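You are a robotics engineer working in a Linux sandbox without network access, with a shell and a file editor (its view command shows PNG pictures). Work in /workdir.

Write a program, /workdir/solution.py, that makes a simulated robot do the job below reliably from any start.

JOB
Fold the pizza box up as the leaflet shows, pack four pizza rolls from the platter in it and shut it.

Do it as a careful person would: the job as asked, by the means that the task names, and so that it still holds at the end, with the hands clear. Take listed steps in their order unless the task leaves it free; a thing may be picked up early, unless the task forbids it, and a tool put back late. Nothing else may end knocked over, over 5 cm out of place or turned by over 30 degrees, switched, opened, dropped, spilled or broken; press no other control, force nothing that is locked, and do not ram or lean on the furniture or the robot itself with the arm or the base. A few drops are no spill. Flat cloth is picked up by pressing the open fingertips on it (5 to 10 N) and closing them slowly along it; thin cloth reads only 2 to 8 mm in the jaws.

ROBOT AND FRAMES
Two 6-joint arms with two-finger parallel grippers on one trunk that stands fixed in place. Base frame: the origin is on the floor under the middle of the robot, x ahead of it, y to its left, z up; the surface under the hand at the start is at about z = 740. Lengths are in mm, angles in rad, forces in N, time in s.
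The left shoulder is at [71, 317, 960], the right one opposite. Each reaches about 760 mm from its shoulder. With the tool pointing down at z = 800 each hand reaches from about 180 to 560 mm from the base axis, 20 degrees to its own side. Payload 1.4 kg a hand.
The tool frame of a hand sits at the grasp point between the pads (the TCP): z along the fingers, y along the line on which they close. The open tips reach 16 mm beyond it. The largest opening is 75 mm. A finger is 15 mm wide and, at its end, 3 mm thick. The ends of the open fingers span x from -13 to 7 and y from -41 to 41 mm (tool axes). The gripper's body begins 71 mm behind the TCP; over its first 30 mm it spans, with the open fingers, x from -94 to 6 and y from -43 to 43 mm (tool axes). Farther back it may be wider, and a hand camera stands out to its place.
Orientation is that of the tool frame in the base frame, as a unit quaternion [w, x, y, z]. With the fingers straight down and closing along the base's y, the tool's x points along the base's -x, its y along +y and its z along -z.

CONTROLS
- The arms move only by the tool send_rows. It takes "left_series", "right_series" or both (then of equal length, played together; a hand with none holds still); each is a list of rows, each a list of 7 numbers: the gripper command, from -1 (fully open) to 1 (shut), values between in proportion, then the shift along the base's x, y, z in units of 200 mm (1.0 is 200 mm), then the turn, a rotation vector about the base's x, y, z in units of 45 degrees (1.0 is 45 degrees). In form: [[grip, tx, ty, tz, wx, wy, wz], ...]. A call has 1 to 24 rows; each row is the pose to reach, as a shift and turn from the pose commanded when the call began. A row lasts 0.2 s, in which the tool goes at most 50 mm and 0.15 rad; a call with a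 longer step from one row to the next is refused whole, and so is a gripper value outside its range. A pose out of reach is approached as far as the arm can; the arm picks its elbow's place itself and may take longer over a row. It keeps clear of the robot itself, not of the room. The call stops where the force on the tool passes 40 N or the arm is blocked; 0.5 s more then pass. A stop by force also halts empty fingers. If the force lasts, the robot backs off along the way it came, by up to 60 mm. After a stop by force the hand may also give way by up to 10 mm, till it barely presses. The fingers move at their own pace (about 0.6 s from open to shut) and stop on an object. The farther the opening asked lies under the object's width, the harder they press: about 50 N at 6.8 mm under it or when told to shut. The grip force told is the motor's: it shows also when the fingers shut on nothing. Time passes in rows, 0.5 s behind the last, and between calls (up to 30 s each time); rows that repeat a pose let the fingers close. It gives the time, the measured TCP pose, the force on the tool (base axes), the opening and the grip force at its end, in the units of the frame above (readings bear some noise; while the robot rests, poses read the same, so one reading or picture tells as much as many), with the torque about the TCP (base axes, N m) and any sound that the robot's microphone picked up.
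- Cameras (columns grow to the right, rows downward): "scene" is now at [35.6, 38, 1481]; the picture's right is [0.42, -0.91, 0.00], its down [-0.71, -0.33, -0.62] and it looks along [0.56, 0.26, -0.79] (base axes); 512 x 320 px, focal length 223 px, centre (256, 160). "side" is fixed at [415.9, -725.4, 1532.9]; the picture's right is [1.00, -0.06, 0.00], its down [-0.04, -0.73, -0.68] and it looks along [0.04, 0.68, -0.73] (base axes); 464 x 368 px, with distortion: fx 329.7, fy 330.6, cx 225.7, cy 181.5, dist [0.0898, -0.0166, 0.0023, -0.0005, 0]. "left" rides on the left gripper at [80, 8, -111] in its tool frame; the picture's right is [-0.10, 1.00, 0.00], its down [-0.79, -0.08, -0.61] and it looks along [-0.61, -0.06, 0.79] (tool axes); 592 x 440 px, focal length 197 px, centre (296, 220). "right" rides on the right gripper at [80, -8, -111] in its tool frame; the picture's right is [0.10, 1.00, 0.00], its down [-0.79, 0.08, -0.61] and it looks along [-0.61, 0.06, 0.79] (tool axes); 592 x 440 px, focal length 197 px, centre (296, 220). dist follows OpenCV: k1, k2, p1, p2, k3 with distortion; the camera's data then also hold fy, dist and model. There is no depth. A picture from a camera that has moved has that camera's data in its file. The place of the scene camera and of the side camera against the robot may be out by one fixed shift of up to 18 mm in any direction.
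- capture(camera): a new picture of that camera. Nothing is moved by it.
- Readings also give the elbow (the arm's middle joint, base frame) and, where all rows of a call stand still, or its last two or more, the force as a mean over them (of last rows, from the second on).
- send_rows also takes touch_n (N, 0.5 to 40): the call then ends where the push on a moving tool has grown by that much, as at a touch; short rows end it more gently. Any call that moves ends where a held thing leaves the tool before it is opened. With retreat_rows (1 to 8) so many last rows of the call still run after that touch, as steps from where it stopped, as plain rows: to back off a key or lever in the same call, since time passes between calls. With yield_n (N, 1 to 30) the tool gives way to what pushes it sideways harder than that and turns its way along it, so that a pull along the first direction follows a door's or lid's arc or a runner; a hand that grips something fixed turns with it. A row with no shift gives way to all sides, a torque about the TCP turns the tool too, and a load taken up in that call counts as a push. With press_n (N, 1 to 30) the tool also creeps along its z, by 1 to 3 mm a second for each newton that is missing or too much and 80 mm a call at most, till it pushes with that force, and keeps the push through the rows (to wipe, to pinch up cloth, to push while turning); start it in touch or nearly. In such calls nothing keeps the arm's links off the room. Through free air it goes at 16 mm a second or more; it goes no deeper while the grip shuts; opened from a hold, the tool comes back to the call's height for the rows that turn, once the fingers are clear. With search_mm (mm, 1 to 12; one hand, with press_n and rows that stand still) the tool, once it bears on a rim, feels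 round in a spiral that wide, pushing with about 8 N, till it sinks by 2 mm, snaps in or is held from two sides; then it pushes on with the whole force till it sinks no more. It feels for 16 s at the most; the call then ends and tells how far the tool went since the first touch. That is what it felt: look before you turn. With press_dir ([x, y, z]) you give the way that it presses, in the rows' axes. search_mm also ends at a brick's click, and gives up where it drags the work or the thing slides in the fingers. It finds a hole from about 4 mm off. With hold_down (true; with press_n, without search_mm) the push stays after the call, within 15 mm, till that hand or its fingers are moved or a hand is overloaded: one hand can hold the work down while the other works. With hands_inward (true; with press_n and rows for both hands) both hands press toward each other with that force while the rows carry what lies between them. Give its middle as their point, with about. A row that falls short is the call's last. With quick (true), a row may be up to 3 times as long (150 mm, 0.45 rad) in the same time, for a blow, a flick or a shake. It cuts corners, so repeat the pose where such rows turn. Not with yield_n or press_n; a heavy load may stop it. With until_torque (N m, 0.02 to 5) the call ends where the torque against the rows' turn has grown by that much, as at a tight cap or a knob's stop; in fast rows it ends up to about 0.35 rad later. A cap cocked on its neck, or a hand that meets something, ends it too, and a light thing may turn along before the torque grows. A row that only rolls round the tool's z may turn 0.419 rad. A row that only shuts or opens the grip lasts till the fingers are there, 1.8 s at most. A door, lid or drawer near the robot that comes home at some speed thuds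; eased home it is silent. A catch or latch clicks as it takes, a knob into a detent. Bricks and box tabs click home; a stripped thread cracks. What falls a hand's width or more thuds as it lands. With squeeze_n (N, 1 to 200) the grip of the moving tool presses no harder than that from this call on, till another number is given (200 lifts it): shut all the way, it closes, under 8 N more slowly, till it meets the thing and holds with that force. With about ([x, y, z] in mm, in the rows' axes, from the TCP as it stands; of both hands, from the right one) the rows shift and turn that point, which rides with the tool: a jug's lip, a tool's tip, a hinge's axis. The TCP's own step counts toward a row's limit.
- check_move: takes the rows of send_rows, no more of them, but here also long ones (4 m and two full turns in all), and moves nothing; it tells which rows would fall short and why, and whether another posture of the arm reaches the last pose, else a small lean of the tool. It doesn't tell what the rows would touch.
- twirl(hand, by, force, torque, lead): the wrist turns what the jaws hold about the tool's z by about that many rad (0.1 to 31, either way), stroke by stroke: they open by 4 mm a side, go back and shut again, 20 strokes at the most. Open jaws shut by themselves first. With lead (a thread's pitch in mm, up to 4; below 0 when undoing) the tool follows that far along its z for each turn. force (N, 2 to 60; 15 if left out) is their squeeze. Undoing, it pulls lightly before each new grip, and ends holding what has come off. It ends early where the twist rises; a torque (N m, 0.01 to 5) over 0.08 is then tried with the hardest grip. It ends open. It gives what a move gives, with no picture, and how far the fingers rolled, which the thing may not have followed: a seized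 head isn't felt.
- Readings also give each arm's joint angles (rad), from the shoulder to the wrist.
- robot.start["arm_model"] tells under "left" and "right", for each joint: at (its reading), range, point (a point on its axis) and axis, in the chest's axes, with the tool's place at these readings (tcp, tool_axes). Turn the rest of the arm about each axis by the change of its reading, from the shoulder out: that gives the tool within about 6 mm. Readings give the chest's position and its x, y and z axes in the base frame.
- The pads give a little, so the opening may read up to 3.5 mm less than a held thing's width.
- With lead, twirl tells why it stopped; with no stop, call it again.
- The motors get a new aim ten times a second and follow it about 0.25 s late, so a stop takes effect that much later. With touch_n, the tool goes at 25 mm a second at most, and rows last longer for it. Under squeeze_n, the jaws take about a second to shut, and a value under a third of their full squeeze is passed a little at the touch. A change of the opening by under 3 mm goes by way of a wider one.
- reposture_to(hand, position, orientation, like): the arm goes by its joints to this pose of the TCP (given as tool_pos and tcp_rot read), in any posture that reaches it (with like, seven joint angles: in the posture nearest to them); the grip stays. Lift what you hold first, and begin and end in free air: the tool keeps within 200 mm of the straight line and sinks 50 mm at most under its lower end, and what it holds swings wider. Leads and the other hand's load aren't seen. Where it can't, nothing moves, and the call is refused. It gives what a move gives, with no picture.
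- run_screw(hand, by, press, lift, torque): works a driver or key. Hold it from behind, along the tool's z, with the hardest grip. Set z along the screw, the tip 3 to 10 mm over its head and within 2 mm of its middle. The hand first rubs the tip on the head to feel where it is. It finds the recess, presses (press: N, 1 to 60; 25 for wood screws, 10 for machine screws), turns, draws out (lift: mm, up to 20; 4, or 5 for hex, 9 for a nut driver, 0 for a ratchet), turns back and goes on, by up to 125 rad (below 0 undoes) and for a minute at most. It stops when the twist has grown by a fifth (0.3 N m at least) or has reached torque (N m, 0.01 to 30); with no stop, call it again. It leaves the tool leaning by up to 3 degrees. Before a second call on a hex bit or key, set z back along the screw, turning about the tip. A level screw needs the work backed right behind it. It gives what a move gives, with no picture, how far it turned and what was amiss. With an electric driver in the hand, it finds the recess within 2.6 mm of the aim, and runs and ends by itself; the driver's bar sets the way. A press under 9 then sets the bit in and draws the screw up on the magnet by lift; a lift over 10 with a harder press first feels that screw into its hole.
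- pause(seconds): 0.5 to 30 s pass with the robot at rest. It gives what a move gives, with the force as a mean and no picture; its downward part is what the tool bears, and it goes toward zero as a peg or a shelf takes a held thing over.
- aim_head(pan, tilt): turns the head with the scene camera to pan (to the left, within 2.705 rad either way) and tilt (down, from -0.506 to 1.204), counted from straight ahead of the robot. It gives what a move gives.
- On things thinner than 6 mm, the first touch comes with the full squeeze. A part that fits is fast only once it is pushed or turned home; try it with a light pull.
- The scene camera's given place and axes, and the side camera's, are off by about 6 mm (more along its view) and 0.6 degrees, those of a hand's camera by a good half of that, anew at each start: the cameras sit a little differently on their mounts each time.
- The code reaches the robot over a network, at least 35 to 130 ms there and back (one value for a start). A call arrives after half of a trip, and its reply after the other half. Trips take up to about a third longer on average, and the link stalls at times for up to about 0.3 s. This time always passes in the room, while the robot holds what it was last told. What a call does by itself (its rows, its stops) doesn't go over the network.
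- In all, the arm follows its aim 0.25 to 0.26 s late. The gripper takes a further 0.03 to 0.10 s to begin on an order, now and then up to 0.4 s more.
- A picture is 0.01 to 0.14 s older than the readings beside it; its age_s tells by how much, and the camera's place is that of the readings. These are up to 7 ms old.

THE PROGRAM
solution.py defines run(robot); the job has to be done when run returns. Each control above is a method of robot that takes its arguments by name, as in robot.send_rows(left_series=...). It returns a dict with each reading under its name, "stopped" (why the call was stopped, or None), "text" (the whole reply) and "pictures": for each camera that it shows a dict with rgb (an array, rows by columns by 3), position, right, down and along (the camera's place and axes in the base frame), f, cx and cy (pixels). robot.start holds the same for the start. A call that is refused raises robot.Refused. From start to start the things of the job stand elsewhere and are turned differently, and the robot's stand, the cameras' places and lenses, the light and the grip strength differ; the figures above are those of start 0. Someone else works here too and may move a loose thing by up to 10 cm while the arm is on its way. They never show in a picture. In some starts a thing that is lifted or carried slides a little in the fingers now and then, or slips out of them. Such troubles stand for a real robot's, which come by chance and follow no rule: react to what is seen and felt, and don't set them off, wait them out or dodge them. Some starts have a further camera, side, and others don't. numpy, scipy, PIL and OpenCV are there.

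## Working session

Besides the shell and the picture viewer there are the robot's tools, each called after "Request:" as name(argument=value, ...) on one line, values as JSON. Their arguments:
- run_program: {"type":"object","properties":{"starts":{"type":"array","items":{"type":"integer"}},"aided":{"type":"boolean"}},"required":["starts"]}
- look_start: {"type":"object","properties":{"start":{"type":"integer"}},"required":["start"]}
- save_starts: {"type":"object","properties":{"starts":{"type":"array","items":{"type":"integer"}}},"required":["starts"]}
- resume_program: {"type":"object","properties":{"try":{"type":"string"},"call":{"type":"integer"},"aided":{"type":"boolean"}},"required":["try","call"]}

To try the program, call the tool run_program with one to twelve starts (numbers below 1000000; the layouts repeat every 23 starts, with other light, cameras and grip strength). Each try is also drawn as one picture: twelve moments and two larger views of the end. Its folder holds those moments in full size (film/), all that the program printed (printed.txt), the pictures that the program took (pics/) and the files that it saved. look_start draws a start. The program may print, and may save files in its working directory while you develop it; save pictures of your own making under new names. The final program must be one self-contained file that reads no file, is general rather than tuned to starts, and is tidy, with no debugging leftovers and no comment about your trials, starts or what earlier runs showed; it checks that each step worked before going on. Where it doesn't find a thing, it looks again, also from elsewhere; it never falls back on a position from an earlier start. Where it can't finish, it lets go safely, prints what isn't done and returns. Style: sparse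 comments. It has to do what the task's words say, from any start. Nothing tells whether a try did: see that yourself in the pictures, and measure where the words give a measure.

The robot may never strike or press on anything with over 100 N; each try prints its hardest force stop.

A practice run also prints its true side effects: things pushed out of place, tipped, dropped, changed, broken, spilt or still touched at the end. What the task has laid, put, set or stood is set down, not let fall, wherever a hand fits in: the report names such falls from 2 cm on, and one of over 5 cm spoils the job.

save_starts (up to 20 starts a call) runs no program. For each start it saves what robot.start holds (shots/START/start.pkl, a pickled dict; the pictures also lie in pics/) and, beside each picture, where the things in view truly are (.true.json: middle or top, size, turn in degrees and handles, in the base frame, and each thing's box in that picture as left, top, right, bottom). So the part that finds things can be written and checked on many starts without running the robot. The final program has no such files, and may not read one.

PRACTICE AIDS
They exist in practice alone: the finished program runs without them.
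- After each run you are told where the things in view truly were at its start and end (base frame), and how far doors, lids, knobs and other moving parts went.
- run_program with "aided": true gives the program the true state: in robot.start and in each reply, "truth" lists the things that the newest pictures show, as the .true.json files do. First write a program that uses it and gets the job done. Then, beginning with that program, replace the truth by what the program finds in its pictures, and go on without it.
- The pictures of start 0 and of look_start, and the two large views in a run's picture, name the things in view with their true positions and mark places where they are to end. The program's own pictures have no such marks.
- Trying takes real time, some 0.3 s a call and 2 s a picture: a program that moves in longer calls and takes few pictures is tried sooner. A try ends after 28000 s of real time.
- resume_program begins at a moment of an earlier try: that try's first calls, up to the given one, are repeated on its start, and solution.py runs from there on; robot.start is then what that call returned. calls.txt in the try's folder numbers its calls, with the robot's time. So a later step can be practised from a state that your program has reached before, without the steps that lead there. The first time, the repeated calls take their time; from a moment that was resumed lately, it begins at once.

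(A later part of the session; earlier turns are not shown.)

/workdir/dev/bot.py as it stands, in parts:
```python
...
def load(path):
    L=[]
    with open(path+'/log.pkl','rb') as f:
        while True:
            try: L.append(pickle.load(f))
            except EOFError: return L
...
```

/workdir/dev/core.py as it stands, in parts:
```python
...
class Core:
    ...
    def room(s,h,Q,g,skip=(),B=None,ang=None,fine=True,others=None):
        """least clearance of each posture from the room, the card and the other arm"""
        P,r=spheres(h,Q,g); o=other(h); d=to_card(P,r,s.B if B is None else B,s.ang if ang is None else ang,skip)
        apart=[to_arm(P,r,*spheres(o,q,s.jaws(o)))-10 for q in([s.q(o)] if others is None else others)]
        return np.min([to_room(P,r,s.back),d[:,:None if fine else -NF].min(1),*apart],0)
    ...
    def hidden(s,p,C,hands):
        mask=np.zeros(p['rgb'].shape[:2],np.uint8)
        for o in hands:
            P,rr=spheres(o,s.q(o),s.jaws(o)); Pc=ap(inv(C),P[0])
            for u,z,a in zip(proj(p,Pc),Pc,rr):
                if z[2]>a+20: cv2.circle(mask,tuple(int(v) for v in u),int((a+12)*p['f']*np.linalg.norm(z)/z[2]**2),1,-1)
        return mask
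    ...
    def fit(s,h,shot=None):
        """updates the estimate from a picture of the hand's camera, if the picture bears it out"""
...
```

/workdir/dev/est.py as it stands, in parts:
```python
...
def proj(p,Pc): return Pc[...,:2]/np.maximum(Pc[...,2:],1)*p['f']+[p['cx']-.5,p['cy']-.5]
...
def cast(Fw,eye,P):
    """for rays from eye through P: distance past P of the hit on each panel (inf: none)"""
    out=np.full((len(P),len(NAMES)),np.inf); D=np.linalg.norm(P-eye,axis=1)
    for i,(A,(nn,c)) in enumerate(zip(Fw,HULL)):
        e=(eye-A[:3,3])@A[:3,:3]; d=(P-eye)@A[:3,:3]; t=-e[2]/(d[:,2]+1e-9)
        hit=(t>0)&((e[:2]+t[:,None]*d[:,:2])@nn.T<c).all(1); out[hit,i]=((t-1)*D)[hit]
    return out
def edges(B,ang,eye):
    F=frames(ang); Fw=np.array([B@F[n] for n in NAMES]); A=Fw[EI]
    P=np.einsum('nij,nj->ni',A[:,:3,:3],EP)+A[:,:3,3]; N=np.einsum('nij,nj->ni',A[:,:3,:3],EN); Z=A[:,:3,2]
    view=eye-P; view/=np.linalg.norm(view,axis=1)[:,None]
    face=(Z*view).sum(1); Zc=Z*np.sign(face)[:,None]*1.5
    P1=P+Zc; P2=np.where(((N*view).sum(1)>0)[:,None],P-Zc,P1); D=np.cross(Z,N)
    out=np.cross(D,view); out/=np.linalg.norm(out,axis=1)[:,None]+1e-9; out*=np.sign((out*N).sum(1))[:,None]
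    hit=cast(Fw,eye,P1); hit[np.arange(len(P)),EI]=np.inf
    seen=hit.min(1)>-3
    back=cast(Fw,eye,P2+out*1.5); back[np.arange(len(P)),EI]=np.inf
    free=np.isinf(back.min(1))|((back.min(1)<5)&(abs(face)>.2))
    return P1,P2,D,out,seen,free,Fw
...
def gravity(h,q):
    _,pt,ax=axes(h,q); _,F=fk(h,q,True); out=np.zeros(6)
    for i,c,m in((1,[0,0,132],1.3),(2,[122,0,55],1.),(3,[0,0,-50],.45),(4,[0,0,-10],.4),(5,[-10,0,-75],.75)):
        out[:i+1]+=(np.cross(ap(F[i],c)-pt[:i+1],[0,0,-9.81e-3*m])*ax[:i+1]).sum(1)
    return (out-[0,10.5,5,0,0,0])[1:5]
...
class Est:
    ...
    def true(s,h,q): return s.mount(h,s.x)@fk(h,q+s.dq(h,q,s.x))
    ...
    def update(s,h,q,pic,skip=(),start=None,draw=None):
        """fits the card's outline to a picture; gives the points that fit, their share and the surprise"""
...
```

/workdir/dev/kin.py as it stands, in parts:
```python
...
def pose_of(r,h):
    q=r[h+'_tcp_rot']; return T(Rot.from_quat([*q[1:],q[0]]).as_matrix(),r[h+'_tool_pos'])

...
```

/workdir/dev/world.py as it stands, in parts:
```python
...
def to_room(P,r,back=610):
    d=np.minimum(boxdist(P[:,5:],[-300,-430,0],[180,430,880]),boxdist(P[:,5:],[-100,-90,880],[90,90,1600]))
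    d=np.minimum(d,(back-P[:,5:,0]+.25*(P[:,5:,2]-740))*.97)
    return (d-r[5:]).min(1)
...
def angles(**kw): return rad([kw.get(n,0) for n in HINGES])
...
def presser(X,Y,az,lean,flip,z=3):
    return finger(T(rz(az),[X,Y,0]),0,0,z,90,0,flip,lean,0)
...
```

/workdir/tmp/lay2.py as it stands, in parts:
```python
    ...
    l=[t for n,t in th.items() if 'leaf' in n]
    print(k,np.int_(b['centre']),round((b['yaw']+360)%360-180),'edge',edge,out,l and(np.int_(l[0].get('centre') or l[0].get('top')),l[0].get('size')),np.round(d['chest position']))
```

Request:
resume_program(try="052_start58", call=217, aided=true)

```text
start 58: the program ran to its end; ended at 326 s after 19 calls; force stops 0; side effects: none; picture: runs/068_start58/film.png
truly, at the start (base frame, mm): pizza box middle [390.0, -195.0, 741.0], turned -178.0 degrees; pizza roll middle [379.0, 193.0, 754.0], turned -41.0 degrees; pizza box inside top [390.0, -197.0, 743.0], turned -178.0 degrees; pizza roll middle [506.0, 207.0, 754.0], turned -161.0 degrees; pizza roll middle [441.0, 264.0, 754.0], turned 119.0 degrees; pizza roll middle [444.0, 136.0, 754.0], turned 39.0 degrees; pizza box right front ear middle [270.0, -76.0, 741.0], turned to -0.0 degrees (shut 90.0, open 0.0); pizza box right side middle [274.0, -199.0, 741.0], turned to 0.0 degrees (shut 90.0, open 0.0); pizza box front wall middle [386.0, -74.0, 741.0], turned to -0.0 degrees (shut 90.0, open 0.0); pizza box wall top middle [385.0, -47.0, 741.0], turned to -0.0 degrees (shut 90.0, open 0.0); pizza box inner wall middle [384.0, -20.0, 741.0], turned to 0.0 degrees (shut 90.0, open 0.0); platter middle [443.0, 200.0, 745.0], turned -41.0 degrees; pizza box right back ear middle [278.0, -319.0, 741.0], turned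 to 0.0 degrees (shut 90.0, open 0.0); pizza box left front ear middle [501.0, -69.0, 741.0], turned to -0.0 degrees (shut 90.0, open 0.0); pizza box back wall middle [394.0, -316.0, 741.0], turned to -0.0 degrees (shut 90.0, open 0.0); pizza box left side middle [505.0, -192.0, 741.0], turned to 0.0 degrees (shut 90.0, open 0.0)
truly, at the end (base frame, mm): pizza box middle [382.0, -202.0, 741.0], turned -179.0 degrees; pizza roll middle [379.0, 193.0, 754.0], turned -41.0 degrees; pizza box inside top [382.0, -204.0, 743.0], turned -179.0 degrees; pizza roll middle [506.0, 207.0, 754.0], turned -161.0 degrees; pizza roll middle [441.0, 264.0, 754.0], turned 119.0 degrees; pizza roll middle [444.0, 136.0, 754.0], turned 39.0 degrees; pizza box wall top middle [381.0, -108.0, 790.0], turned to 80.9 degrees (shut 90.0, open 0.0); pizza box inner wall middle [381.0, -112.0, 767.0], turned to 98.1 degrees (shut 90.0, open 0.0); pizza box front wall middle [381.0, -105.0, 766.0], turned to 89.5 degrees (shut 90.0, open 0.0); pizza box right side middle [290.0, -203.0, 766.0], turned to 88.8 degrees (shut 90.0, open 0.0); pizza box left side middle [474.0, -201.0, 766.0], turned to 88.8 degrees (shut 90.0, open 0.0); pizza box left back ear middle [449.0, -297.0, 766.0], turned to 83.9 degrees (shut 90.0, open 0.0); pizza box right back ear middle [317.0, -304.0, 766.0], turned to 71.7 degrees (shut 90.0, open 0.0); pizza box back wall middle [384.0, -323.0, 741.0], turned to 0.0 degrees (shut 90.0, open 0.0); platter middle [443.0, 200.0, 745.0], turned -41.0 degrees; pizza box lid middle [386.0, -438.0, 741.0], turned to -0.0 degrees (shut 90.0, open 0.0)
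truly, parts that move: pizza box right front ear turns from 90 (shut) to 0 (open) degrees: -0 at the start, -0 to 89.6 on the way, 89.6 at the end; pizza box right side turns from 90 (shut) to 0 (open) degrees: 0 at the start, 0 to 88.8 on the way, 88.8 at the end; pizza box front wall turns from 90 (shut) to 0 (open) degrees: -0 at the start, -0 to 90 on the way, 89.5 at the end; pizza box wall top turns from 90 (shut) to 0 (open) degrees: -0 at the start, -0 to 80.9 on the way, 80.9 at the end; pizza box inner wall turns from 90 (shut) to 0 (open) degrees: 0 at the start, 0 to 104.4 on the way, 98.1 at the end; pizza box right back ear turns from 90 (shut) to 0 (open) degrees: 0 at the start, 0 to 71.7 on the way, 71.7 at the end; pizza box left front ear turns from 90 (shut) to 0 (open) degrees: -0 at the start, -0 to -0 on the way, -0 at the end; pizza box back wall turns from 90 (shut) to 0 (open) degrees: -0 at the start, -0 to -0 on the way, 0 at the end
```

```bash
cd /workdir; dev/o
```

```text
grip (0,) t317.9 r[93.9 -0.7 33. ] ph90 g8.9/52 F[-2.  1.  0.] box[ 383 -202  742],1,0 WT=76 IW=104 FW=90
above t323.3 r[93.6 -1.  56.4] ph90 g0.0/40 F[ 0. -2.  2.] box[ 382 -202  741],1,0 WT=75 IW=104 FW=90
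N0 t324.2 r[93.7 -0.8 55.5] ph90 g0.0/40 F[ 1. -3.  6.] box[ 382 -202  741],1,0 WT=76 IW=103 FW=90
   > 324.9 ['heard: click, click']
N5 t324.9 r[92.1 -1.5 54.5] ph90 g0.0/40 F[ 1. -1. 10.] box[ 382 -202  741],1,0 WT=81 IW=98 FW=90
up t325.9 r[92.5  2.7 95.9] ph90 g0.0/40 F[ 0. -0. -1.] box[ 382 -202  741],1,0 WT=81 IW=98 FW=90
up t325.9 r[92.7  3.3 95.5] ph90 g0.0/40 F[ 0. -0. -1.] box[ 382 -202  741],1,0 WT=81 IW=98 FW=90
```

```bash
mkdir -p /workdir/src; cd /workdir/src; cat > a_geometry.py <<'E'
"""Folds a pizza box from its flat blank, packs four rolls in it and shuts it.

Lengths are in mm. The box frame stands on the table under the middle of the base panel, X toward
the front wall and Y toward the near side. In panel names n is near and f is far; S is a side,
FE and BE are ears, FW, WT and IW make the front wall, BW is the back wall, W a wing, FL the flap.
"""
import copy
from itertools import cycle, product

import cv2
import numpy as np
from scipy.ndimage import map_coordinates
from scipy.spatial.transform import Rotation

HANDS = LEFT, RIGHT = 'left', 'right'
TABLE = 740
UP = np.array([0, 0, 1.])
DOWN = np.diag([-1., 1, -1])
rad, norm = np.radians, np.linalg.norm


class Stuck(Exception):
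    """A step cannot go on as things stand."""


# ---- Rigid motions

def rotv(w):
    angle = np.sqrt(np.dot(w, w))
    if angle < 1e-12:
        return np.eye(3)
    x, y, z = np.asarray(w) / angle
    K = np.array([[0, -z, y], [z, 0, -x], [-y, x, 0]])
    return np.eye(3) + np.sin(angle) * K + (1 - np.cos(angle)) * K @ K


def rx(deg):
    return rotv([rad(deg), 0, 0])


def ry(deg):
    return rotv([0, rad(deg), 0])


def rz(deg):
    return rotv([0, 0, rad(deg)])


def T(R=None, p=(0, 0, 0)):
    M = np.eye(4)
    M[:3, 3] = p
    if R is not None:
        M[:3, :3] = R
    return M


def inv(M):
    return T(M[:3, :3].T, -M[:3, :3].T @ M[:3, 3])


def apply(M, points):
    return np.asarray(points, float) @ M[:3, :3].T + M[:3, 3]


def about(point, w):
    R = rotv(w)
    return T(R, point - R @ point)


def change(A, B):
    """The shift and the rotation vector that take pose A to pose B."""
    return B[:3, 3] - A[:3, 3], Rotation.from_matrix(B[:3, :3] @ A[:3, :3].T).as_rotvec()


def apart(A, B, mm, angle):
    """How many steps of this length or this turn lie between two poses."""
    shift, turn = change(A, B)
    return max(norm(shift) / mm, norm(turn) / angle)


def between(A, B, mm, angle):
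    shift, turn = change(A, B)
    count = int(apart(A, B, mm, angle)) + 1
    return [T(rotv(t * turn) @ A[:3, :3], A[:3, 3] + t * shift)
            for t in np.arange(1, count + 1) / count]


def raised(M, dz):
    return T(None, [0, 0, dz]) @ M


def drawn_back(M, distance):
    return M @ T(None, [0, 0, -distance])


def polar(r, deg):
    return r * np.array([np.cos(rad(deg)), np.sin(rad(deg))])


# ---- The arms

SIGN = {LEFT: -1, RIGHT: 1}
LIMITS = np.array([[-2.583, 3.019], [-1.535, 2.059], [.035, 3.054],
                   [-1.535, 1.535], [.035, 3.106], [-2.059, 2.059]])
STIFFNESS = np.array([80, 80, 80, 10, 10, 10])
UPPER_ARM, FOREARM, CRANK = 264., np.hypot(245, 60), np.arctan2(60, 245)
PARKED = {hand: T(DOWN, [215, -610 * SIGN[hand], 950]) for hand in HANDS}


def other(hand):
    return RIGHT if hand == LEFT else LEFT


def links(hand, Q):
    """For each posture in Q, the frames of the six links and of the tool."""
    s, Q = SIGN[hand], np.atleast_2d(Q).T
    A, out = np.eye(4), []
    for offset, axis, angle in (([60, -300 * s, 960], 2, s * Q[0]), ([20, 0, 0], 1, Q[1]),
                                ([0, 0, 264], 1, Q[2] - np.pi / 2),
                                ([245, 0, 60], 1, Q[3] - np.pi / 2),
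                                ([0, 0, -74], 0, -s * (Q[4] - np.pi / 2)),
                                ([0, 0, 0], 2, -s * Q[5])):
        M = np.tile(T(None, offset), (len(angle), 1, 1))
        i, j = (axis + 1) % 3, (axis + 2) % 3
        M[:, i, i] = M[:, j, j] = np.cos(angle)
        M[:, j, i], M[:, i, j] = np.sin(angle), -np.sin(angle)
        A = A @ M
        out.append(A)
    return out + [A @ T(DOWN, [-44, 0, -166.3])]


def fk(hand, q):
    return links(hand, q)[6][0]


def joint_axes(hand, q):
    """The tool's pose, and a point on and the direction of each joint's axis."""
    s, F = SIGN[hand], np.array(links(hand, q))[:, 0]
    local = [[0, 0, s], [0, 1, 0], [0, 1, 0], [0, 1, 0], [-s, 0, 0], [0, 0, -s]]
    return F[6], F[:6, :3, 3], np.einsum('nij,nj->ni', F[:6, :3, :3], local)


def ik(hand, M):
    """The joint angles for a pose and their least margin to a limit, below 0 out of reach."""
    s = SIGN[hand]
    wrist = apply(M, [-44, 0, -166.3]) - [60, -300 * s, 960]
    swing = np.arctan2(wrist[1], wrist[0])
    B = rotv([0, 0, -swing]) @ M[:3, :3] @ DOWN
    lean = np.arcsin(np.clip(-B[1, 2], -1, 1))
    pitch, roll = np.arctan2(B[0, 2], B[2, 2]), np.arctan2(B[1, 0], B[1, 1])
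    r, z = np.hypot(*wrist[:2]) - 20 + 74 * np.sin(pitch), wrist[2] + 74 * np.cos(pitch)
    span = np.hypot(r, z)
    bend = np.arccos(np.clip((span**2 - UPPER_ARM**2 - FOREARM**2)
                             / (2 * UPPER_ARM * FOREARM), -1, 1))
    shoulder = np.arctan2(r, z) - np.arctan2(FOREARM * np.sin(bend),
                                             UPPER_ARM + FOREARM * np.cos(bend))
    elbow = bend + CRANK
    q = np.array([s * swing, shoulder, elbow, pitch - shoulder - elbow + np.pi,
                  np.pi / 2 - s * lean, -s * roll])
    return q, min((q - LIMITS[:, 0]).min(), (LIMITS[:, 1] - q).min(),
                  (UPPER_ARM + FOREARM - 8 - span) / 100)


def postures(hand, poses):
    Q, margins = zip(*(ik(hand, M) for M in poses))
    return np.array(Q), min(margins)


def within_reach(hand, M):
    """A pose near M that keeps off the joint limits and off the stretched elbow."""
    q = ik(hand, M)[0]
    low = LIMITS[:, 0] + [.02, .02, .5, .02, .02, .02]
    q += max(low[2] - q[2], 0) * np.array([0, -.5, 1, -.5, 0, 0])
    return fk(hand, np.clip(q, low, LIMITS[:, 1] - .02))


def gravity_load(hand, q):
    """The weight's torque on the four middle joints, less its usual value."""
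    _, points, axes = joint_axes(hand, q)
    F, torque = links(hand, q), np.zeros(6)
    for i, centre, kg in ((1, [0, 0, 132], 1.3), (2, [122, 0, 55], 1.), (3, [0, 0, -50], .45),
                          (4, [0, 0, -10], .4), (5, [-10, 0, -75], .75)):
        moment = np.cross(apply(F[i][0], centre) - points[:i + 1], [0, 0, -9.81e-3 * kg])
        torque[:i + 1] += (moment * axes[:i + 1]).sum(1)
    return torque[1:5] - [10.5, 5, 0, 0]


def beads(a, b, radius, count):
    return [[*c, radius] for c in np.linspace(a, b, count)]


def finger_beads(gap):
    out = []
    for side, (x0, x1, z, r, count) in product((-1, 1), (
            (-4, 4, 13.5, 2.5, 2), (-16, 3, 0, 3.5, 3),
            (-31, 0, -20, 6.5, 3), (-48, -5, -40, 12, 3))):
        y = side * (gap / 2 + .8 * r)
        out += beads([x0, y, z], [x1, y, z], r, count)
    return out


ARM_BEADS = [(1, beads([0, 0, 60], [0, 0, 264], 45, 5)),
             (2, beads([0, 0, 0], [50, 0, 60], 45, 2) + beads([90, 0, 60], [245, 0, 60], 40, 5)),
             (3, beads([0, 0, 0], [60, 0, -25], 42, 2) + beads([70, 0, -74], [0, 0, -74], 38, 3)),
             (6, beads([-44, 0, -166], [-44, 0, -110], 34, 3)
              + beads([20, 0, -128], [85, 0, -118], 21, 4)
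              + [b for y in (-32, 0, 32) for b in beads([-78, y, -76], [-10, y, -76], 18, 3)])]
FINGER_BEADS = len(finger_beads(0))


def spheres(hand, Q, gap):
    """Spheres that fill the arm in each posture: their centres and radii, the fingers last."""
    F, centres, radii = links(hand, Q), [], []
    for i, part in ARM_BEADS + [(6, finger_beads(gap))]:
        part = np.array(part, float)
        centres.append(np.einsum('nij,kj->nki', F[i][:, :3, :3], part[:, :3])
                       + F[i][:, None, :3, 3])
        radii.append(part[:, 3])
    return np.concatenate(centres, 1), np.concatenate(radii)


def clear_of_room(P, r):
    """Clearance from the robot's own trunk and from the leaflet at the back of the table."""
    P, r = P[:, 5:], r[5:]
    gaps = [norm(np.maximum(np.maximum(low - P, P - high), 0), axis=-1) for low, high in
            np.array([[[-300, -430, 0], [180, 430, 880]], [[-100, -90, 880], [90, 90, 1600]]])]
    gaps.append(.97 * (610 - P[..., 0] + .25 * (P[..., 2] - TABLE)))
    return (np.min(gaps, 0) - r).min(1)


def clear_of_arm(P, r, P2, r2):
    keep = r > 10
    keep[-FINGER_BEADS::FINGER_BEADS // 2] = True
    distance = norm(P[:, keep, None] - P2[:, None, keep], axis=-1)
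    return (distance - r[keep, None] - r2[keep]).min((1, 2))


# ---- The blank

def mirrored(half):
    return half + [(x, -y) for x, y in half[::-1]]


def blank():
    """For each panel: its parent, a point on its crease, the way from there into it, its outline."""
    panels = {
        'base': (None, (0, 0), (1, 0), mirrored([(96.6, 91.6), (-96.6, 91.6)])),
        'FW': ('base', (96.6, 0), (1, 0), mirrored([(144.7, 92.5), (96.6, 92.5)])),
        'WT': ('FW', (144.7, 0), (1, 0), mirrored([(151.3, 88.5), (144.7, 88.5)])),
        'IW': ('WT', (151.3, 0), (1, 0), mirrored([(196.5, 33), (199.5, 35), (199.5, 66.5),
                                                   (196.5, 68.5), (196.5, 86.5), (151.3, 88.5)])),
        'BW': ('base', (-96.6, 0), (-1, 0), mirrored([(-96.6, 91.6), (-144.7, 91.6)])),
        'LID': ('BW', (-144.7, 0), (-1, 0), mirrored([(-144.7, 87), (-328, 87)])),
        'FL': ('LID', (-328, 0), (-1, 0), mirrored([(-328, 81.5), (-367.3, 71)]))}
    for side, m in (('n', 1), ('f', -1)):
        for name, parent, point, way, outline in (
                ('S', 'base', (0, 91.6), (0, 1),
                 [(93.2, 91.6), (93.2, 140), (-93.4, 140), (-93.4, 91.6)]),
                ('FE', side + 'S', (93.2, 116), (1, 0),
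                 [(93.2, 94.9), (152.5, 94.9), (152.5, 127.3), (133.5, 137.9), (93.2, 137.9)]),
                ('BE', side + 'S', (-93.4, 116), (-1, 0),
                 [(-93.4, 138), (-130, 138), (-149, 127.5), (-149, 94.7), (-93.4, 94.7)]),
                ('W', 'LID', (-236, 87), (0, 1),
                 [(-150, 87), (-153, 96), (-159, 104), (-169, 112.5), (-180, 119.5),
                  (-196, 126.8), (-305, 126.8), (-321.5, 87)])):
            panels[side + name] = (parent, (point[0], m * point[1]), (way[0], m * way[1]),
                                   [(x, m * y) for x, y in outline][::m])
    return panels


PANELS = blank()
NAMES = list(PANELS)
HINGES = NAMES[1:]
FLAT = np.zeros(len(HINGES))
SLOTS = [[(87.5, m * 32), (87.5, m * 68.5), (91.4, m * 68.5), (91.4, m * 32)][::m] for m in (1, -1)]
WIDTH = {'nS': 48.3, 'fS': 48.3, 'nW': 39.8, 'fW': 39.8, 'FL': 39.3}
LOCKED = dict(FW=89.6, WT=80, IW=100, nFE=90, fFE=90, nS=88.7, fS=88.7)


def hangs_on(name, root):
    return name is not None and (name == root or hangs_on(PANELS[name][0], root))


def frames(angles):
    """For each panel, the map from the flat blank, whose middle plane is z = 0, to the box frame."""
    F = {'base': T(None, [0, 0, 1.5])}
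    for name, angle in zip(HINGES, angles):
        parent, point, (x, y), _ = PANELS[name]
        F[name] = F[parent] @ about([*point, 0], [y * angle, -x * angle, 0])
    return F


def crease(angles, name):
    """A crease's frame: x along it, y into its panel as if that lay flat."""
    parent, point, way, _ = PANELS[name]
    y = np.array([*way, 0.])
    return frames(angles)[parent] @ T(np.c_[np.cross(y, UP), y, UP], [*point, 0])


def hull(outline):
    """A panel as half planes: outward normals and offsets."""
    corners = cv2.convexHull(np.float32(outline))[:, 0].astype(float)
    sides = np.roll(corners, -1, 0) - corners
    normals = np.c_[sides[:, 1], -sides[:, 0]] / norm(sides, axis=1)[:, None]
    normals *= np.sign(((corners - corners.mean(0)) * normals).sum(1))[:, None]
    return normals, (normals * corners).sum(1)


def edge_points():
    """Points on the cut edges and along the front wall's top: place, normal, panel, whether cut."""
    out = [([146.2, y, 0], [1, 0, 0], NAMES.index('FW'), False) for y in np.arange(-86, 87, 4.)]
    for i, (name, (parent, _, _, outline)) in enumerate(PANELS.items()):
        creases = [PANELS[c][1:3] for c in HINGES if name in (c, PANELS[c][0])]
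        for ring in map(np.array, [outline] + (SLOTS if parent is None else [])):
            for a, b in zip(ring, np.roll(ring, -1, 0)):
                if any(abs((a - point) @ way) + abs((b - point) @ way) < .1
                       for point, way in creases):
                    continue
                count, (x, y) = int(norm(b - a) / 4), (b - a) / norm(b - a)
                out += [([*(a + (b - a) * (k + .5) / count), 0], [y, -x, 0], i, True)
                        for k in range(count)]
    return map(np.array, zip(*out))


HULLS = [hull(PANELS[name][3]) for name in NAMES]
EDGE_POINT, EDGE_NORMAL, EDGE_PANEL, EDGE_CUT = edge_points()
EDGE_WHEN_LOCKED = ~np.isin(np.array(NAMES)[EDGE_PANEL], ['base', 'WT', 'IW', 'nFE', 'fFE'])
MOVED_BY = np.array([[hangs_on(name, hinge) for hinge in HINGES] for name in NAMES])


def clear_of_card(P, B, angles, skip):
    """Distance from the table and from the panels."""
    F, distance = frames(angles), P[..., 2] - B[2, 3]
    for name, (normals, offsets) in zip(NAMES, HULLS):
        if name not in skip:
            X = apply(inv(B @ F[name]), P)
            outside = np.maximum((X[..., :2] @ normals.T - offsets).max(-1), 0)
            distance = np.minimum(distance, np.hypot(outside, X[..., 2]) - 1.5)
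    return distance


def finger(frame, x, y, z, phi, gap, flip, pitch=0, which=0):
    """The tool's pose with a fingertip at x, y, z of a crease's frame.

    The hand stands at phi degrees over that frame's y and closes across the crease. The tip is
    that of the outer finger (which = 1) or of the inner one (-1), or the point between them (0).
    """
    R = rx(phi - 90) @ ry(pitch) @ rz(180 * flip) @ DOWN
    corner = np.clip(.5 - 60 * R[2, 0], -7, 6) if pitch else .5
    return frame @ T(R, [x, y, z] - R @ [corner, which * (-1)**flip * gap / 2, 16])


def over(X, Y, z, azimuth, lean=0):
    """The tool's pose with its tip over a point of the box frame, leaning along its own x."""
    return finger(T(rz(azimuth), [X, Y, 0]), 0, 0, z, 90, 0, 0, lean)


def lasting(peak):
    """The angle that a crease springs back to from this one."""
    return np.interp(peak, [14, 43, 91, 106, 120, 145, 160], [0, 17, 52, 55, 63, 82, 91])


E
cat > b_vision.py <<'E'
# ---- Seeing

FINGERTIPS = np.array([[5.6, 38.5, 15.6], [5.6, -38.5, 15.6]])


def camera_pose(picture):
    U, _, V = np.linalg.svd(np.c_[picture['right'], picture['down'], picture['along']])
    return T(U @ V, picture['position'])


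def project(picture, P):
    return (P[..., :2] / np.maximum(P[..., 2:], 1) * picture['f']
            + [picture['cx'] - .5, picture['cy'] - .5])


def from_above(picture, C, mask, xs, ys, z):
    """A mask of the picture as it lies on the level z; rows go along y, columns along x."""
    grid = np.stack(np.meshgrid(xs, ys, [z]), -1)[:, :, 0]
    pixels = np.float32(project(picture, apply(inv(C), grid)))
    return cv2.remap(np.uint8(mask), pixels, None, cv2.INTER_NEAREST)


def table_and_card(rgb):
    """Masks of the blue table and of whitish things, whatever the colour cast."""
    R, G, B = cv2.GaussianBlur(np.float32(rgb), (0, 0), 1.2).transpose(2, 0, 1)
    level = np.percentile(R, 97)
    white = (R >= .85 * min(level, 249)) & (R <= max(np.percentile(R, 60), 249))
    blue, green = (B - R) / (B + R + 10), (G - (R + B) / 2) / (G + 10)
    if white.any():
        blue, green = blue - np.median(blue[white]), green - np.median(green[white])
    return ((blue > .1) & (B > .3 * level),
            (blue < .085) & (blue > -.11) & (abs(green) < .05) & (R > .45 * level))


def orange(rgb):
    R, G, B = cv2.GaussianBlur(np.float32(rgb), (0, 0), .8).transpose(2, 0, 1)
    mask = np.uint8(((R - B) / (R + B + 20) > .22) & (R > 1.12 * G))
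    return cv2.morphologyEx(mask, cv2.MORPH_CLOSE, np.ones((3, 3)))


def table_edge(picture, C):
    xs = np.arange(170, 520, 2.)
    blue = from_above(picture, C, table_and_card(picture['rgb'])[0], xs,
                      np.arange(-600, 400, 5.), TABLE - 28)
    blue = cv2.morphologyEx(blue, cv2.MORPH_OPEN, np.ones((3, 11)))
    rows = blue[blue.any(1)]
    if len(rows) < 30:
        raise Stuck("the table's edge is not to be seen")
    return np.percentile(xs[rows.argmax(1)], 40)


def find_rolls(picture, C, edge):
    """The middles of the round orange things on the table, the clearest first."""
    xs, ys = np.arange(edge - 40, 800, 2.), np.arange(-500, 620, 2.)
    mask = np.float32(from_above(picture, C, orange(picture['rgb']), xs, ys, TABLE + 14))
    y, x = np.mgrid[-17:18, -17:18] * 2.
    disc, ring = np.hypot(x, y) <= 25, abs(np.hypot(x, y) - 32) <= 2
    match = cv2.filter2D(mask, -1, disc / disc.sum() - .5 * ring / ring.sum())
    match, found = cv2.GaussianBlur(match, (0, 0), 2), []
    while match.max() > .45 and len(found) < 8:
        row, column = np.unravel_index(match.argmax(), match.shape)
        found.append(np.array([xs[column], ys[row]]))
        cv2.circle(match, (int(column), int(row)), 20, 0, -1)
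    return found


def card_and_ring(angles):
    """Points on the card, and points on the table around it."""
    F, on, footprint = frames(angles), [], np.zeros((340, 640), np.uint8)
    grid = np.stack(np.meshgrid(np.arange(-396, 240, 16), np.arange(-168, 169, 16), [0]), -1)
    grid = grid.reshape(-1, 3)
    for name, (normals, offsets) in zip(NAMES, HULLS):
        on.append(apply(F[name], grid[(grid[:, :2] @ normals.T - offsets).max(1) < -3]))
        outline = apply(F[name], [(*corner, 0) for corner in PANELS[name][3]])
        cv2.fillPoly(footprint, [np.int32(outline[:, :2] + [400, 170])], 1)
    away = cv2.distanceTransform(1 - footprint, cv2.DIST_L2, 3)[grid[:, 1] + 170, grid[:, 0] + 400]
    return np.vstack(on), grid[(away > 4) & (away < 36)]


def locate(picture, hidden, C, angles, around, reach, turn):
    """The likeliest places of the box by colour: rows of a score up to 1, x, y and yaw."""
    on, ring = card_and_ring(angles)
    P, layer = np.vstack([on, ring]), np.repeat([0, 1], [len(on), len(ring)])
    table, card = (mask & (hidden == 0) for mask in table_and_card(picture['rgb']))
    value = np.float32([card - 3. * table, 1.5 * table - .7 * card]) / (len(on) + 1.5 * len(ring))
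    value, Ci, size = np.pad(value, ((0, 0), (1, 1), (1, 1))), inv(C), hidden.shape[::-1]

    def rate(centre, reach, step, turn, turn_step):
        d = np.arange(-reach, reach + .1, step)
        xy = np.stack(np.meshgrid(d, d), -1).reshape(-1, 2) + centre[:2]
        origins, out = np.float32(apply(Ci, np.c_[xy, np.full(len(xy), TABLE)])), []
        for yaw in centre[2] + rad(np.arange(-turn, turn + .1, turn_step)):
            turned = np.float32(P @ (Ci[:3, :3] @ rotv([0, 0, yaw])).T)
            u = np.clip(project(picture, origins[:, None] + turned) + 1.5, 0, np.add(size, 1))
            u = u.astype(int)
            out.append(np.c_[value[layer, u[..., 1], u[..., 0]].sum(1), xy, np.full(len(xy), yaw)])
        return np.vstack(out)

    rated, best = rate(np.array(around), reach, 14, turn, 5), []
    for _ in range(4):
        top = rated[rated[:, 0].argmax(), 1:]
        fine = rate(top, 12, 4, 4.5, 1.5)
        best.append(fine[fine[:, 0].argmax()])
        rated = rated[norm((rated[:, 1:] - top) * [1, 1, 150], axis=1) > 40]
    return sorted(best, key=lambda row: -row[0])


def fingertip_pixel(picture, mount, tip):
    """The end of the dark finger near this point of the tool frame, or None."""
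    end, shaft = project(picture, apply(inv(mount), [tip, tip + [-5, 0, -20]]))
    along = (end - shaft) / norm(end - shaft)
    across = np.array([-along[1], along[0]])
    a, b = np.arange(-22, 16, .25), np.arange(-16, 16, .25)
    X = end + a[:, None, None] * along + b[None, :, None] * across
    grey = map_coordinates(np.float32(picture['rgb'].max(2)), [X[..., 1], X[..., 0]], order=1)
    dark, light = np.percentile(grey, 3), np.median(grey[-30:])
    count, labels = cv2.connectedComponents(np.uint8(grey < (dark + light) / 2))
    if count < 2 or light - dark < 50:
        return None
    blob = labels == np.bincount(labels[0], minlength=count)[1:].argmax() + 1
    i, width = np.where(blob.any(1))[0].max(), blob.sum(1)
    if not 25 <= i <= len(a) - 8 or width[i - 10] > 30 or width[i - 24] > 48 or width[i - 8] < 8:
        return None
    return end + a[i] * along + b[np.where(blob[i - 5:i + 1])[1]].mean() * across


def hand_eye(pictures, mount):
    """The camera's place on the hand, from where it shows the open fingertips, or None."""
    seen = [[u for u in (fingertip_pixel(p, mount, tip) for p in pictures) if u is not None]
            for tip in FINGERTIPS]
    if not all(seen):
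        return None
    seen, shift = np.array([np.median(u, 0) for u in seen]), np.zeros(3)

    def error(shift):
        return (project(pictures[0], apply(inv(T(None, shift) @ mount), FINGERTIPS)) - seen).ravel()

    for _ in range(4):
        slope = np.array([error(shift + .1 * e) - error(shift) for e in np.eye(3)]).T * 10
        shift -= np.linalg.lstsq(slope, error(shift), rcond=None)[0]
    return T(None, shift) @ mount if abs(error(shift)).max() < 1.5 else None


def own_hand(picture, mount, gap):
    """A mask of what the gripper hides from its own camera."""
    mask, y = np.zeros(picture['rgb'].shape[:2], np.uint8), gap / 2
    for side, part in product((1, -1), (
            [(6, -9, -114), (6, 21, -114), (6, 22, -90), (6, -9, -90)],
            [(6, -9, -96), (6, 31, -95), (6, 43, -78), (6, 37, -58), (6, -9, -58)],
            [(6, y - 1, 18), (6, y + 4, 18), (-8, y - 1, 17), (6, y + 22, -48),
             (6, y + 22, -75), (6, y - 2, -64), (-52, y - 1, -56)])):
        corners = project(picture, apply(inv(mount), np.multiply(part, [1, side, 1])))
        cv2.fillConvexPoly(mask, cv2.convexHull(np.int32(corners)), 1)
    return cv2.dilate(mask, np.ones((7, 7)))


def ray_hits(panel_poses, eye, P):
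    """For rays from the eye through P: how far behind P they meet each panel."""
    out, length = np.full((len(P), len(NAMES)), np.inf), norm(P - eye, axis=1)
    for i, (A, (normals, offsets)) in enumerate(zip(panel_poses, HULLS)):
        start, way = (eye - A[:3, 3]) @ A[:3, :3], (P - eye) @ A[:3, :3]
        t = -start[2] / (way[:, 2] + 1e-9)
        hit = (t > 0) & ((start[:2] + t[:, None] * way[:, :2]) @ normals.T < offsets).all(1)
        out[hit, i] = ((t - 1) * length)[hit]
    out[np.arange(len(P)), EDGE_PANEL] = np.inf
    return out.min(1)


def edges_seen(panel_poses, eye):
    """The edges' near and far rims, tangents and outward ways; which show, which against the room."""
    A = panel_poses[EDGE_PANEL]
    P = np.einsum('nij,nj->ni', A[:, :3, :3], EDGE_POINT) + A[:, :3, 3]
    N, Z = np.einsum('nij,nj->ni', A[:, :3, :3], EDGE_NORMAL), A[:, :3, 2]
    view = (eye - P) / norm(eye - P, axis=1)[:, None]
    facing = (Z * view).sum(1)
    half = 1.5 * Z * np.sign(facing)[:, None]
    near = P + half
    far = np.where(((N * view).sum(1) > 0)[:, None], P - half, near)
    tangent = np.cross(Z, N)
    outward = np.cross(tangent, view)
    outward *= (np.sign((outward * N).sum(1)) / (norm(outward, axis=1) + 1e-9))[:, None]
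    behind = ray_hits(panel_poses, eye, far + 1.5 * outward)
    free = np.isinf(behind) | ((behind < 5) & (abs(facing) > .2))
    return near, far, tangent, outward, ray_hits(panel_poses, eye, near) > -3, free


class View:
    """A picture of a hand's camera, made ready for finding the card's edges."""

    def __init__(self, hand, q, picture, hidden):
        self.hand, self.q, self.picture, self.hidden = hand, q, picture, hidden
        rgb = np.float32(picture['rgb'])
        self.grey = cv2.GaussianBlur(rgb[..., 0], (0, 0), .7)
        dark = np.uint8(rgb.max(2) < .42 * np.percentile(self.grey, 85))
        dark = cv2.morphologyEx(dark, cv2.MORPH_OPEN, np.ones((6, 6)))
        rolls = cv2.morphologyEx(orange(rgb), cv2.MORPH_OPEN, np.ones((13, 13)))
        self.covered = hidden | cv2.dilate(dark | rolls, np.ones((7, 7)))

    def search(self, pixels, normals, reach, free):
        """Along each normal: the best edge's offset and strength, and whether the place shows."""
        t = np.arange(-np.ceil(reach.max()) - 1, np.ceil(reach.max()) + 1.1, .5)
        X = pixels[:, None] + t[None, :, None] * normals[:, None]
        grey = map_coordinates(self.grey, [X[..., 1], X[..., 0]], order=1, cval=np.nan)
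        shows = map_coordinates(self.covered, [X[..., 1], X[..., 0]], order=0, cval=1)[:, 1:-1] == 0
        step = np.nan_to_num(2 * (grey[:, :-2] - grey[:, 2:]) / (grey[:, :-2] + grey[:, 2:] + 20))
        step, t = np.where(free[:, None], step, abs(step)) * shows, t[1:-1]
        weight = np.exp(-.5 * (t / reach[:, None])**2) * (abs(t) <= reach[:, None])
        k = np.clip((np.sqrt(np.maximum(step, 0)) * weight).argmax(1), 1, len(t) - 2)
        a, b, c = (step[np.arange(len(k)), k + j] for j in (-1, 0, 1))
        shows = shows[:, len(t) // 2]
        found = (b > np.where(free, .06, .035)) & (b >= .9 * np.maximum(a, c)) & (a > 0) & (c > 0)
        fine = np.clip(.25 * (a - c) / np.minimum(a - 2 * b + c, -1e-6), -.5, .5)
        return t[k] + fine, b * (found & shows), shows


def arm_states(first, end):
    return {hand: np.arange(first, end) + 18 + 24 * i for i, hand in enumerate(HANDS)}


STATES, ANGLES = 66, np.arange(4, 18)
OFFSET, PLAY, CAMERA = arm_states(0, 6), arm_states(6, 12), arm_states(12, 15)
SHIFT, TILT, SAG = arm_states(15, 18), arm_states(18, 20), arm_states(20, 24)
PLAY_SPREAD = rad([.2, .15, .2, .45, .45, .35])
TILT_CENTRE = [400, 0, 760]


class Estimate:
    """A Kalman filter of the box's x, y, yaw and level, of its creases and of the arms' errors."""

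    def __init__(self):
        self.x, spread = np.zeros(STATES), np.full(STATES, 1e-3)
        self.x[2:4], spread[:4] = [np.pi / 2, TABLE], [18, 18, .04, 1.5]
        for hand in HANDS:
            spread[OFFSET[hand]], spread[PLAY[hand]] = rad([.8, .8, .8, 3, 2, 3.5]), PLAY_SPREAD
            spread[CAMERA[hand]], spread[SHIFT[hand]], spread[TILT[hand]] = rad(.4), 15, rad(.5)
            spread[SAG[hand]] = rad([.04, .05, .25, .3])
            self.x[SAG[hand]], self.x[TILT[hand]] = rad([.04, .06, .85, .85]), rad([0, -.6])
        spread[SHIFT[RIGHT][:2]] = 1
        self.P = np.diag(spread**2)
        self.eye, self.last_q, self.locked = {}, {}, False
        self.fitting = self.showing = np.zeros(len(NAMES))

    def box(self, x=None):
        x = self.x if x is None else x
        return T(rotv([0, 0, x[2]]), x[[0, 1, 3]])

    def angle(self, name):
        return np.degrees(self.x[ANGLES[HINGES.index(name)]])

    def guess(self, name, deg, spread):
        i = ANGLES[HINGES.index(name)]
        self.P[i] = self.P[:, i] = 0
        self.x[i], self.P[i, i] = rad(deg), rad(spread)**2

    def lock(self):
        self.locked = True
        for name, deg in LOCKED.items():
            self.guess(name, deg, .2)

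    def shake(self, mm, deg):
        self.P[[0, 1, 2], [0, 1, 2]] += [mm**2, mm**2, rad(deg)**2]

    def place(self, x_y_yaw, mm, deg):
        self.x[:3] = x_y_yaw
        self.P[:3] = self.P[:, :3] = 0
        self.shake(mm, deg)

    def joint_error(self, hand, q, x=None):
        x = self.x if x is None else x
        return x[OFFSET[hand]] + x[PLAY[hand]] + np.r_[0, x[SAG[hand]] * gravity_load(hand, q), 0]

    def footing(self, hand, x):
        return T(None, x[SHIFT[hand]]) @ about(TILT_CENTRE, [*x[TILT[hand]], 0])

    def tool(self, hand, q):
        """Where the tool truly is at these readings."""
        return self.footing(hand, self.x) @ fk(hand, q + self.joint_error(hand, q))

    def reading(self, hand, M):
        """The pose that is read when the tool truly is at M."""
        q = ik(hand, inv(self.footing(hand, self.x)) @ M)[0]
        return fk(hand, q - self.joint_error(hand, q))

    def camera(self, hand, q, x=None):
        """The camera's true pose; also the tool's, and the joints' axes."""
        x = self.x if x is None else x
        A, points, axes = joint_axes(hand, q + self.joint_error(hand, q, x))
        M = self.footing(hand, x)
        A = M @ A
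        C = about(A[:3, 3], A[:3, :3] @ x[CAMERA[hand]]) @ A @ self.eye[hand]
        return C, A, apply(M, points), axes @ M[:3, :3].T

    def moved(self, hand, q):
        """Forgets the joints' play as far as they have turned, and lets the creases drift."""
        i, turned = PLAY[hand], abs(q - self.last_q.get(hand, q))
        kept = np.ones(STATES)
        kept[i] = np.exp(-turned / .15 - turned.max())
        self.x *= kept
        self.P *= np.outer(kept, kept)
        self.P[i, i] += PLAY_SPREAD**2 * (1 - kept[i]**2)
        self.P[ANGLES, ANGLES] += rad(.5)**2 * (self.x[ANGLES] > .1) * list(map(self.loose, HINGES))
        self.last_q[hand] = q

    def loose(self, name):
        return not (self.locked and name in LOCKED)

    def expected_edges(self, view, x):
        """For each edge point in view: its panel, pixel, normal, width, freedom, weight, Jacobian."""
        hand, picture, B, F = view.hand, view.picture, self.box(x), frames(x[ANGLES])
        C, A, points, axes = self.camera(hand, view.q, x)
        Ci, poses = inv(C), np.array([B @ F[name] for name in NAMES])
        near, far, tangent, outward, seen, free = edges_seen(poses, C[:3, 3])
        Pc = apply(Ci, near)
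        u = project(picture, Pc)
        seen &= EDGE_WHEN_LOCKED if self.locked else EDGE_CUT
        seen &= (Pc[:, 2] > 25) & ((u > 2) & (u < np.subtract(view.grey.shape[::-1], 3))).all(1)
        t = project(picture, apply(Ci, near + .5 * tangent)) - u
        length = norm(t, axis=1) + 1e-9
        n = np.c_[t[:, 1], -t[:, 0]] / length[:, None]
        n *= np.sign(((project(picture, apply(Ci, near + .5 * outward)) - u) * n).sum(1))[:, None]
        width = np.maximum(((project(picture, apply(Ci, far)) - u) * n).sum(1), 0)
        depth = np.maximum(Pc[:, 2:], 1)
        slope = np.c_[n, -(n * Pc[:, :2]).sum(1) / depth[:, 0]] * picture['f'] / depth @ C[:3, :3].T
        moment = np.cross(near, slope)

        def turning(points, axes):
            return moment @ axes.T - slope @ np.cross(axes, points).T

        creases = [(apply(pose, [*PANELS[name][1], 0]),
                    pose[:3, :3] @ np.cross([*PANELS[name][2], 0], UP))
                   for pose, name in zip(poses[1:], HINGES)]
        J = np.zeros((len(u), STATES))
        J[:, [0, 1, 3]], J[:, 2:3] = slope, turning(B[None, :3, 3], UP[None])
        J[:, ANGLES] = turning(*map(np.array, zip(*creases))) * MOVED_BY[EDGE_PANEL]
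        J[:, OFFSET[hand]] = J[:, PLAY[hand]] = -turning(points, axes)
        J[:, CAMERA[hand]] = -turning(A[:3, 3], A[:3, :3].T)
        J[:, SHIFT[hand]], J[:, TILT[hand]] = -slope, -turning(TILT_CENTRE, np.eye(3)[:2])
        J[:, SAG[hand]] = J[:, OFFSET[hand][1:5]] * gravity_load(hand, view.q)
        return [a[seen] for a in (EDGE_PANEL, u, n, width, free, np.minimum(2 * length, 1), J)]

    def updated(self, view, skip=(), start=None):
        """A copy that is fitted to the view's edges, and the merit of that fit."""
        new = copy.deepcopy(self)
        new.fitting = new.showing = np.zeros(len(NAMES))
        x, P, information = (self.x if start is None else start).copy(), self.P, np.linalg.inv(self.P)
        used = np.array([not any(hangs_on(name, root) for root in skip) for name in NAMES])
        for softness in (1000, 400, 150, 60, 25, 10, 4, 2, 1, 1):
            panel, u, n, width, free, weight, J = self.expected_edges(view, x)
            if len(u) < 10:
                return new, 0
            reach = np.clip(3 * np.sqrt(abs(((J @ P) * J).sum(1))) + 1.5 + width / 2, 2, 45)
            if start is not None:
                reach = np.minimum(reach, 6 + width / 2)
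            offset, strength, shows = view.search(u + n * width[:, None] / 2, n, reach, free)
            found, dx = (strength > 0) & used[panel], np.zeros(STATES)
            for _ in range(4):
                miss = offset + width / 2 - J @ dx
                miss = np.where(abs(miss - width) < abs(miss), miss - width, miss)
                w = found * weight / (1 + (miss / np.maximum(reach / 4, .6))**2)
                w /= 2 * softness * (1 + .3 * width)
                hessian = information + J.T @ (J * w[:, None])
                dx += np.linalg.solve(hessian, J.T @ (w * miss) - information @ (x + dx - self.x))
            x, P = x + dx, np.linalg.inv(hessian)
        new.x, new.P = x, (P + P.T) / 2
        new.fitting = np.bincount(panel, found & (abs(miss) < 1.2), len(NAMES))
        new.showing = np.bincount(panel, shows & used[panel], len(NAMES))
        surprise = (x - self.x) @ information @ (x - self.x)
        return new, new.count * (1.5 - .5 / max(new.share, .1)) - .3 * surprise

    @property
    def count(self):
        return self.fitting.sum()

    @property
    def share(self):
        return self.count / max(self.showing.sum(), 1)

    def scan(self, view, name, degrees):
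        """How well the view shows the outline with one crease at each of these angles."""
        x, scores = self.x.copy(), np.zeros(len(degrees))
        for i, deg in enumerate(degrees):
            x[ANGLES[HINGES.index(name)]] = rad(deg)
            _, u, n, width, free, weight, _ = self.expected_edges(view, x)
            if len(u):
                offset, strength, shows = view.search(u + n * width[:, None] / 2, n,
                                                      2.5 + width / 2, free)
                near = np.exp(-np.maximum(abs(offset) - width / 2, 0)**2 / 8)
                scores[i] = weight @ (np.minimum(strength / .12, 1) * near - .5 * shows)
        return scores


E
cat a_geometry.py b_vision.py > ../dev/sol.py; cd ..; cat > tmp/cmp.py <<'E'
import sys,time; sys.path.insert(0,'dev')
from job import *
import sol as S
e0=pickle.load(open(glob.glob('runs/044*')[0]+'/ck_ears.pkl','rb'))['e']
q=np.array([.3,.5,1.3,1.2,1.4,.5])
for h in H: print(abs(S.fk(h,q)-fk(h,q)).max(),abs(S.ik(h,fk(h,q))[0]-q).max(),abs(S.gravity_load(h,q)-gravity(h,q)).max(),abs(S.spheres(h,q,30)[0]-spheres(h,q,30)[0]).max(),S.clear_of_room(*S.spheres(h,q,30)),to_room(*spheres(h,q,30)))
print(S.EDGE_CUT.sum(),SHOWN[False].sum(),S.EDGE_WHEN_LOCKED.sum(),SHOWN[True].sum(),abs(S.over(10,20,30,40,15)-presser(10,20,40,15,0,30)).max())
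L=load(glob.glob('runs/044*')[0]); caps=[i for i,l in enumerate(L) if l[0]=='capture']; i=caps[-3]; last=[l[2] for l in L[:i] if 'left_tool_pos' in l[2]][-1]; h=L[i][1]['camera']; p=L[i][2]['pictures'][h]; q=ik(h,pose_of(last,h))[0]
n=S.Estimate(); n.x=e0.x.copy(); n.P=e0.P.copy(); n.eye=e0.TC; n.shake(3,1); e0.shake(3,1); z=np.zeros(p['rgb'].shape[:2],np.uint8)
t=time.time(); print(e0.update(h,q,Pic(p,z)),time.time()-t); t=time.time(); m,merit=n.updated(S.View(h,q,p,z)); print(m.count,m.share,merit,abs(m.x-e0.x).max(),time.time()-t)
import json
for k in range(23):
    d=pickle.load(open(f'shots/{k}/start.pkl','rb')); p=d['pictures']['scene']; C=S.camera_pose(p); th=[t for f in glob.glob(f'shots/{k}/pics/*.true.json') for t in json.load(open(f))['things']]
    edge=S.table_edge(p,C); R=S.find_rolls(p,C,edge); tr=np.array([t['centre'][:2] for t in th if t['name']=='pizza roll']); b=[t for t in th if t['name']=='pizza box'][0]
    mask=np.zeros(p['rgb'].shape[:2],np.uint8); P,rr=S.spheres('right',ik('right',pose_of(d,'right'))[0],75); Pc=ap(inv(C),P[0])
    for u,z,a in zip(proj(p,Pc),Pc,rr): cv2.circle(mask,tuple(int(v) for v in u),int((a+12)*p['f']*np.linalg.norm(z)/z[2]**2),1,-1)
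    t=time.time(); v=S.locate(p,mask,C,S.FLAT,(440,-190,np.pi/2),224,90)
    print(k,edge,len(R),np.mean([r-tr[np.linalg.norm(tr-r,axis=1).argmin()] for r in R],0),[round(float(x[0]),2) for x in v[:2]],(v[0][1:]-[*b['centre'][:2],rad(b['yaw']%360-90)])*[1,1,57.3],round(time.time()-t,1))
E
python3 tmp/cmp.py
```

```text
0.0 6.661338147750939e-16 0.0 0.0 [146.9] [146.9]
0.0 6.661338147750939e-16 0.0 0.0 [146.9] [146.9]
539 539 411 411 0.0
(253, 0.81, 2.0) 0.1573336124420166
253.0 0.8135048231511254 223.4113468856911 1.5626389071599078e-13 0.1440439224243164
0 286.0 4 [23.5  5.5] [0.26, 0.22] [13.  7.  0.] 2.1
1 210.0 4 [-7.8 14. ] [0.48, 0.43] [-2.  14.   0.5] 2.0
2 278.0 3 [15. -9.] [0.29, 0.24] [16. -4. -1.] 2.0
3 286.0 4 [20.8  7.5] [0.47, 0.43] [20.   4.  -0.5] 2.0
4 254.0 4 [-12.  -2.] [0.53, 0.42] [-12.   -3.    2.5] 2.0
5 218.0 4 [ -3.  -19.5] [0.34, 0.33] [ 2.  27.   7.5] 2.0
6 258.0 4 [-7.5  2.8] [0.42, 0.37] [-4.   6.  -0.5] 2.1
7 290.0 3 [-29.7   2.7] [0.41, 0.35] [-34.   9.  -1.] 2.1
8 218.4 4 [2.1 1.5] [0.6, 0.56] [ 1.  10.  -1.5] 2.1
9 314.0 4 [ 1.  12.5] [0.48, 0.42] [-4. 15. -2.] 2.0
10 348.0 4 [-12.   -5.8] [0.34, 0.25] [-14.   -8.   -0.5] 2.1
11 246.0 4 [-20.   -0.8] [0.36, 0.34] [-19.    5.    0.5] 2.1
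12 204.0 4 [-13.5  13. ] [0.43, 0.38] [-20.  15.  -0.] 2.1
13 324.0 2 [13.  -6.5] [0.35, 0.31] [  4.  -10.   -0.5] 2.0
14 272.0 4 [11.8  3. ] [0.32, 0.28] [-1.   1.   0.5] 2.2
15 200.0 4 [-19.5  15.5] [0.58, 0.48] [-17.  20.  -1.] 2.3
16 236.0 4 [16.  15.2] [0.4, 0.31] [18.  19.   0.5] 2.1
17 278.0 4 [14.  -1.2] [0.47, 0.42] [14.   1.  -0.5] 2.1
18 330.0 4 [ 18. -22.] [0.45, 0.38] [ 13.  -21.    0.5] 2.2
19 272.0 3 [1.7 3.3] [0.47, 0.41] [ 4.  8. -0.] 2.2
20 278.0 4 [16. 15.] [0.29, 0.27] [11.  13.   0.5] 2.3
21 266.0 4 [ 7.8 23.2] [0.49, 0.42] [ 3.  19.   0.5] 2.2
22 276.0 4 [ 3.  -6.2] [0.38, 0.3] [ 9.  -9.  -0.5] 2.3
```

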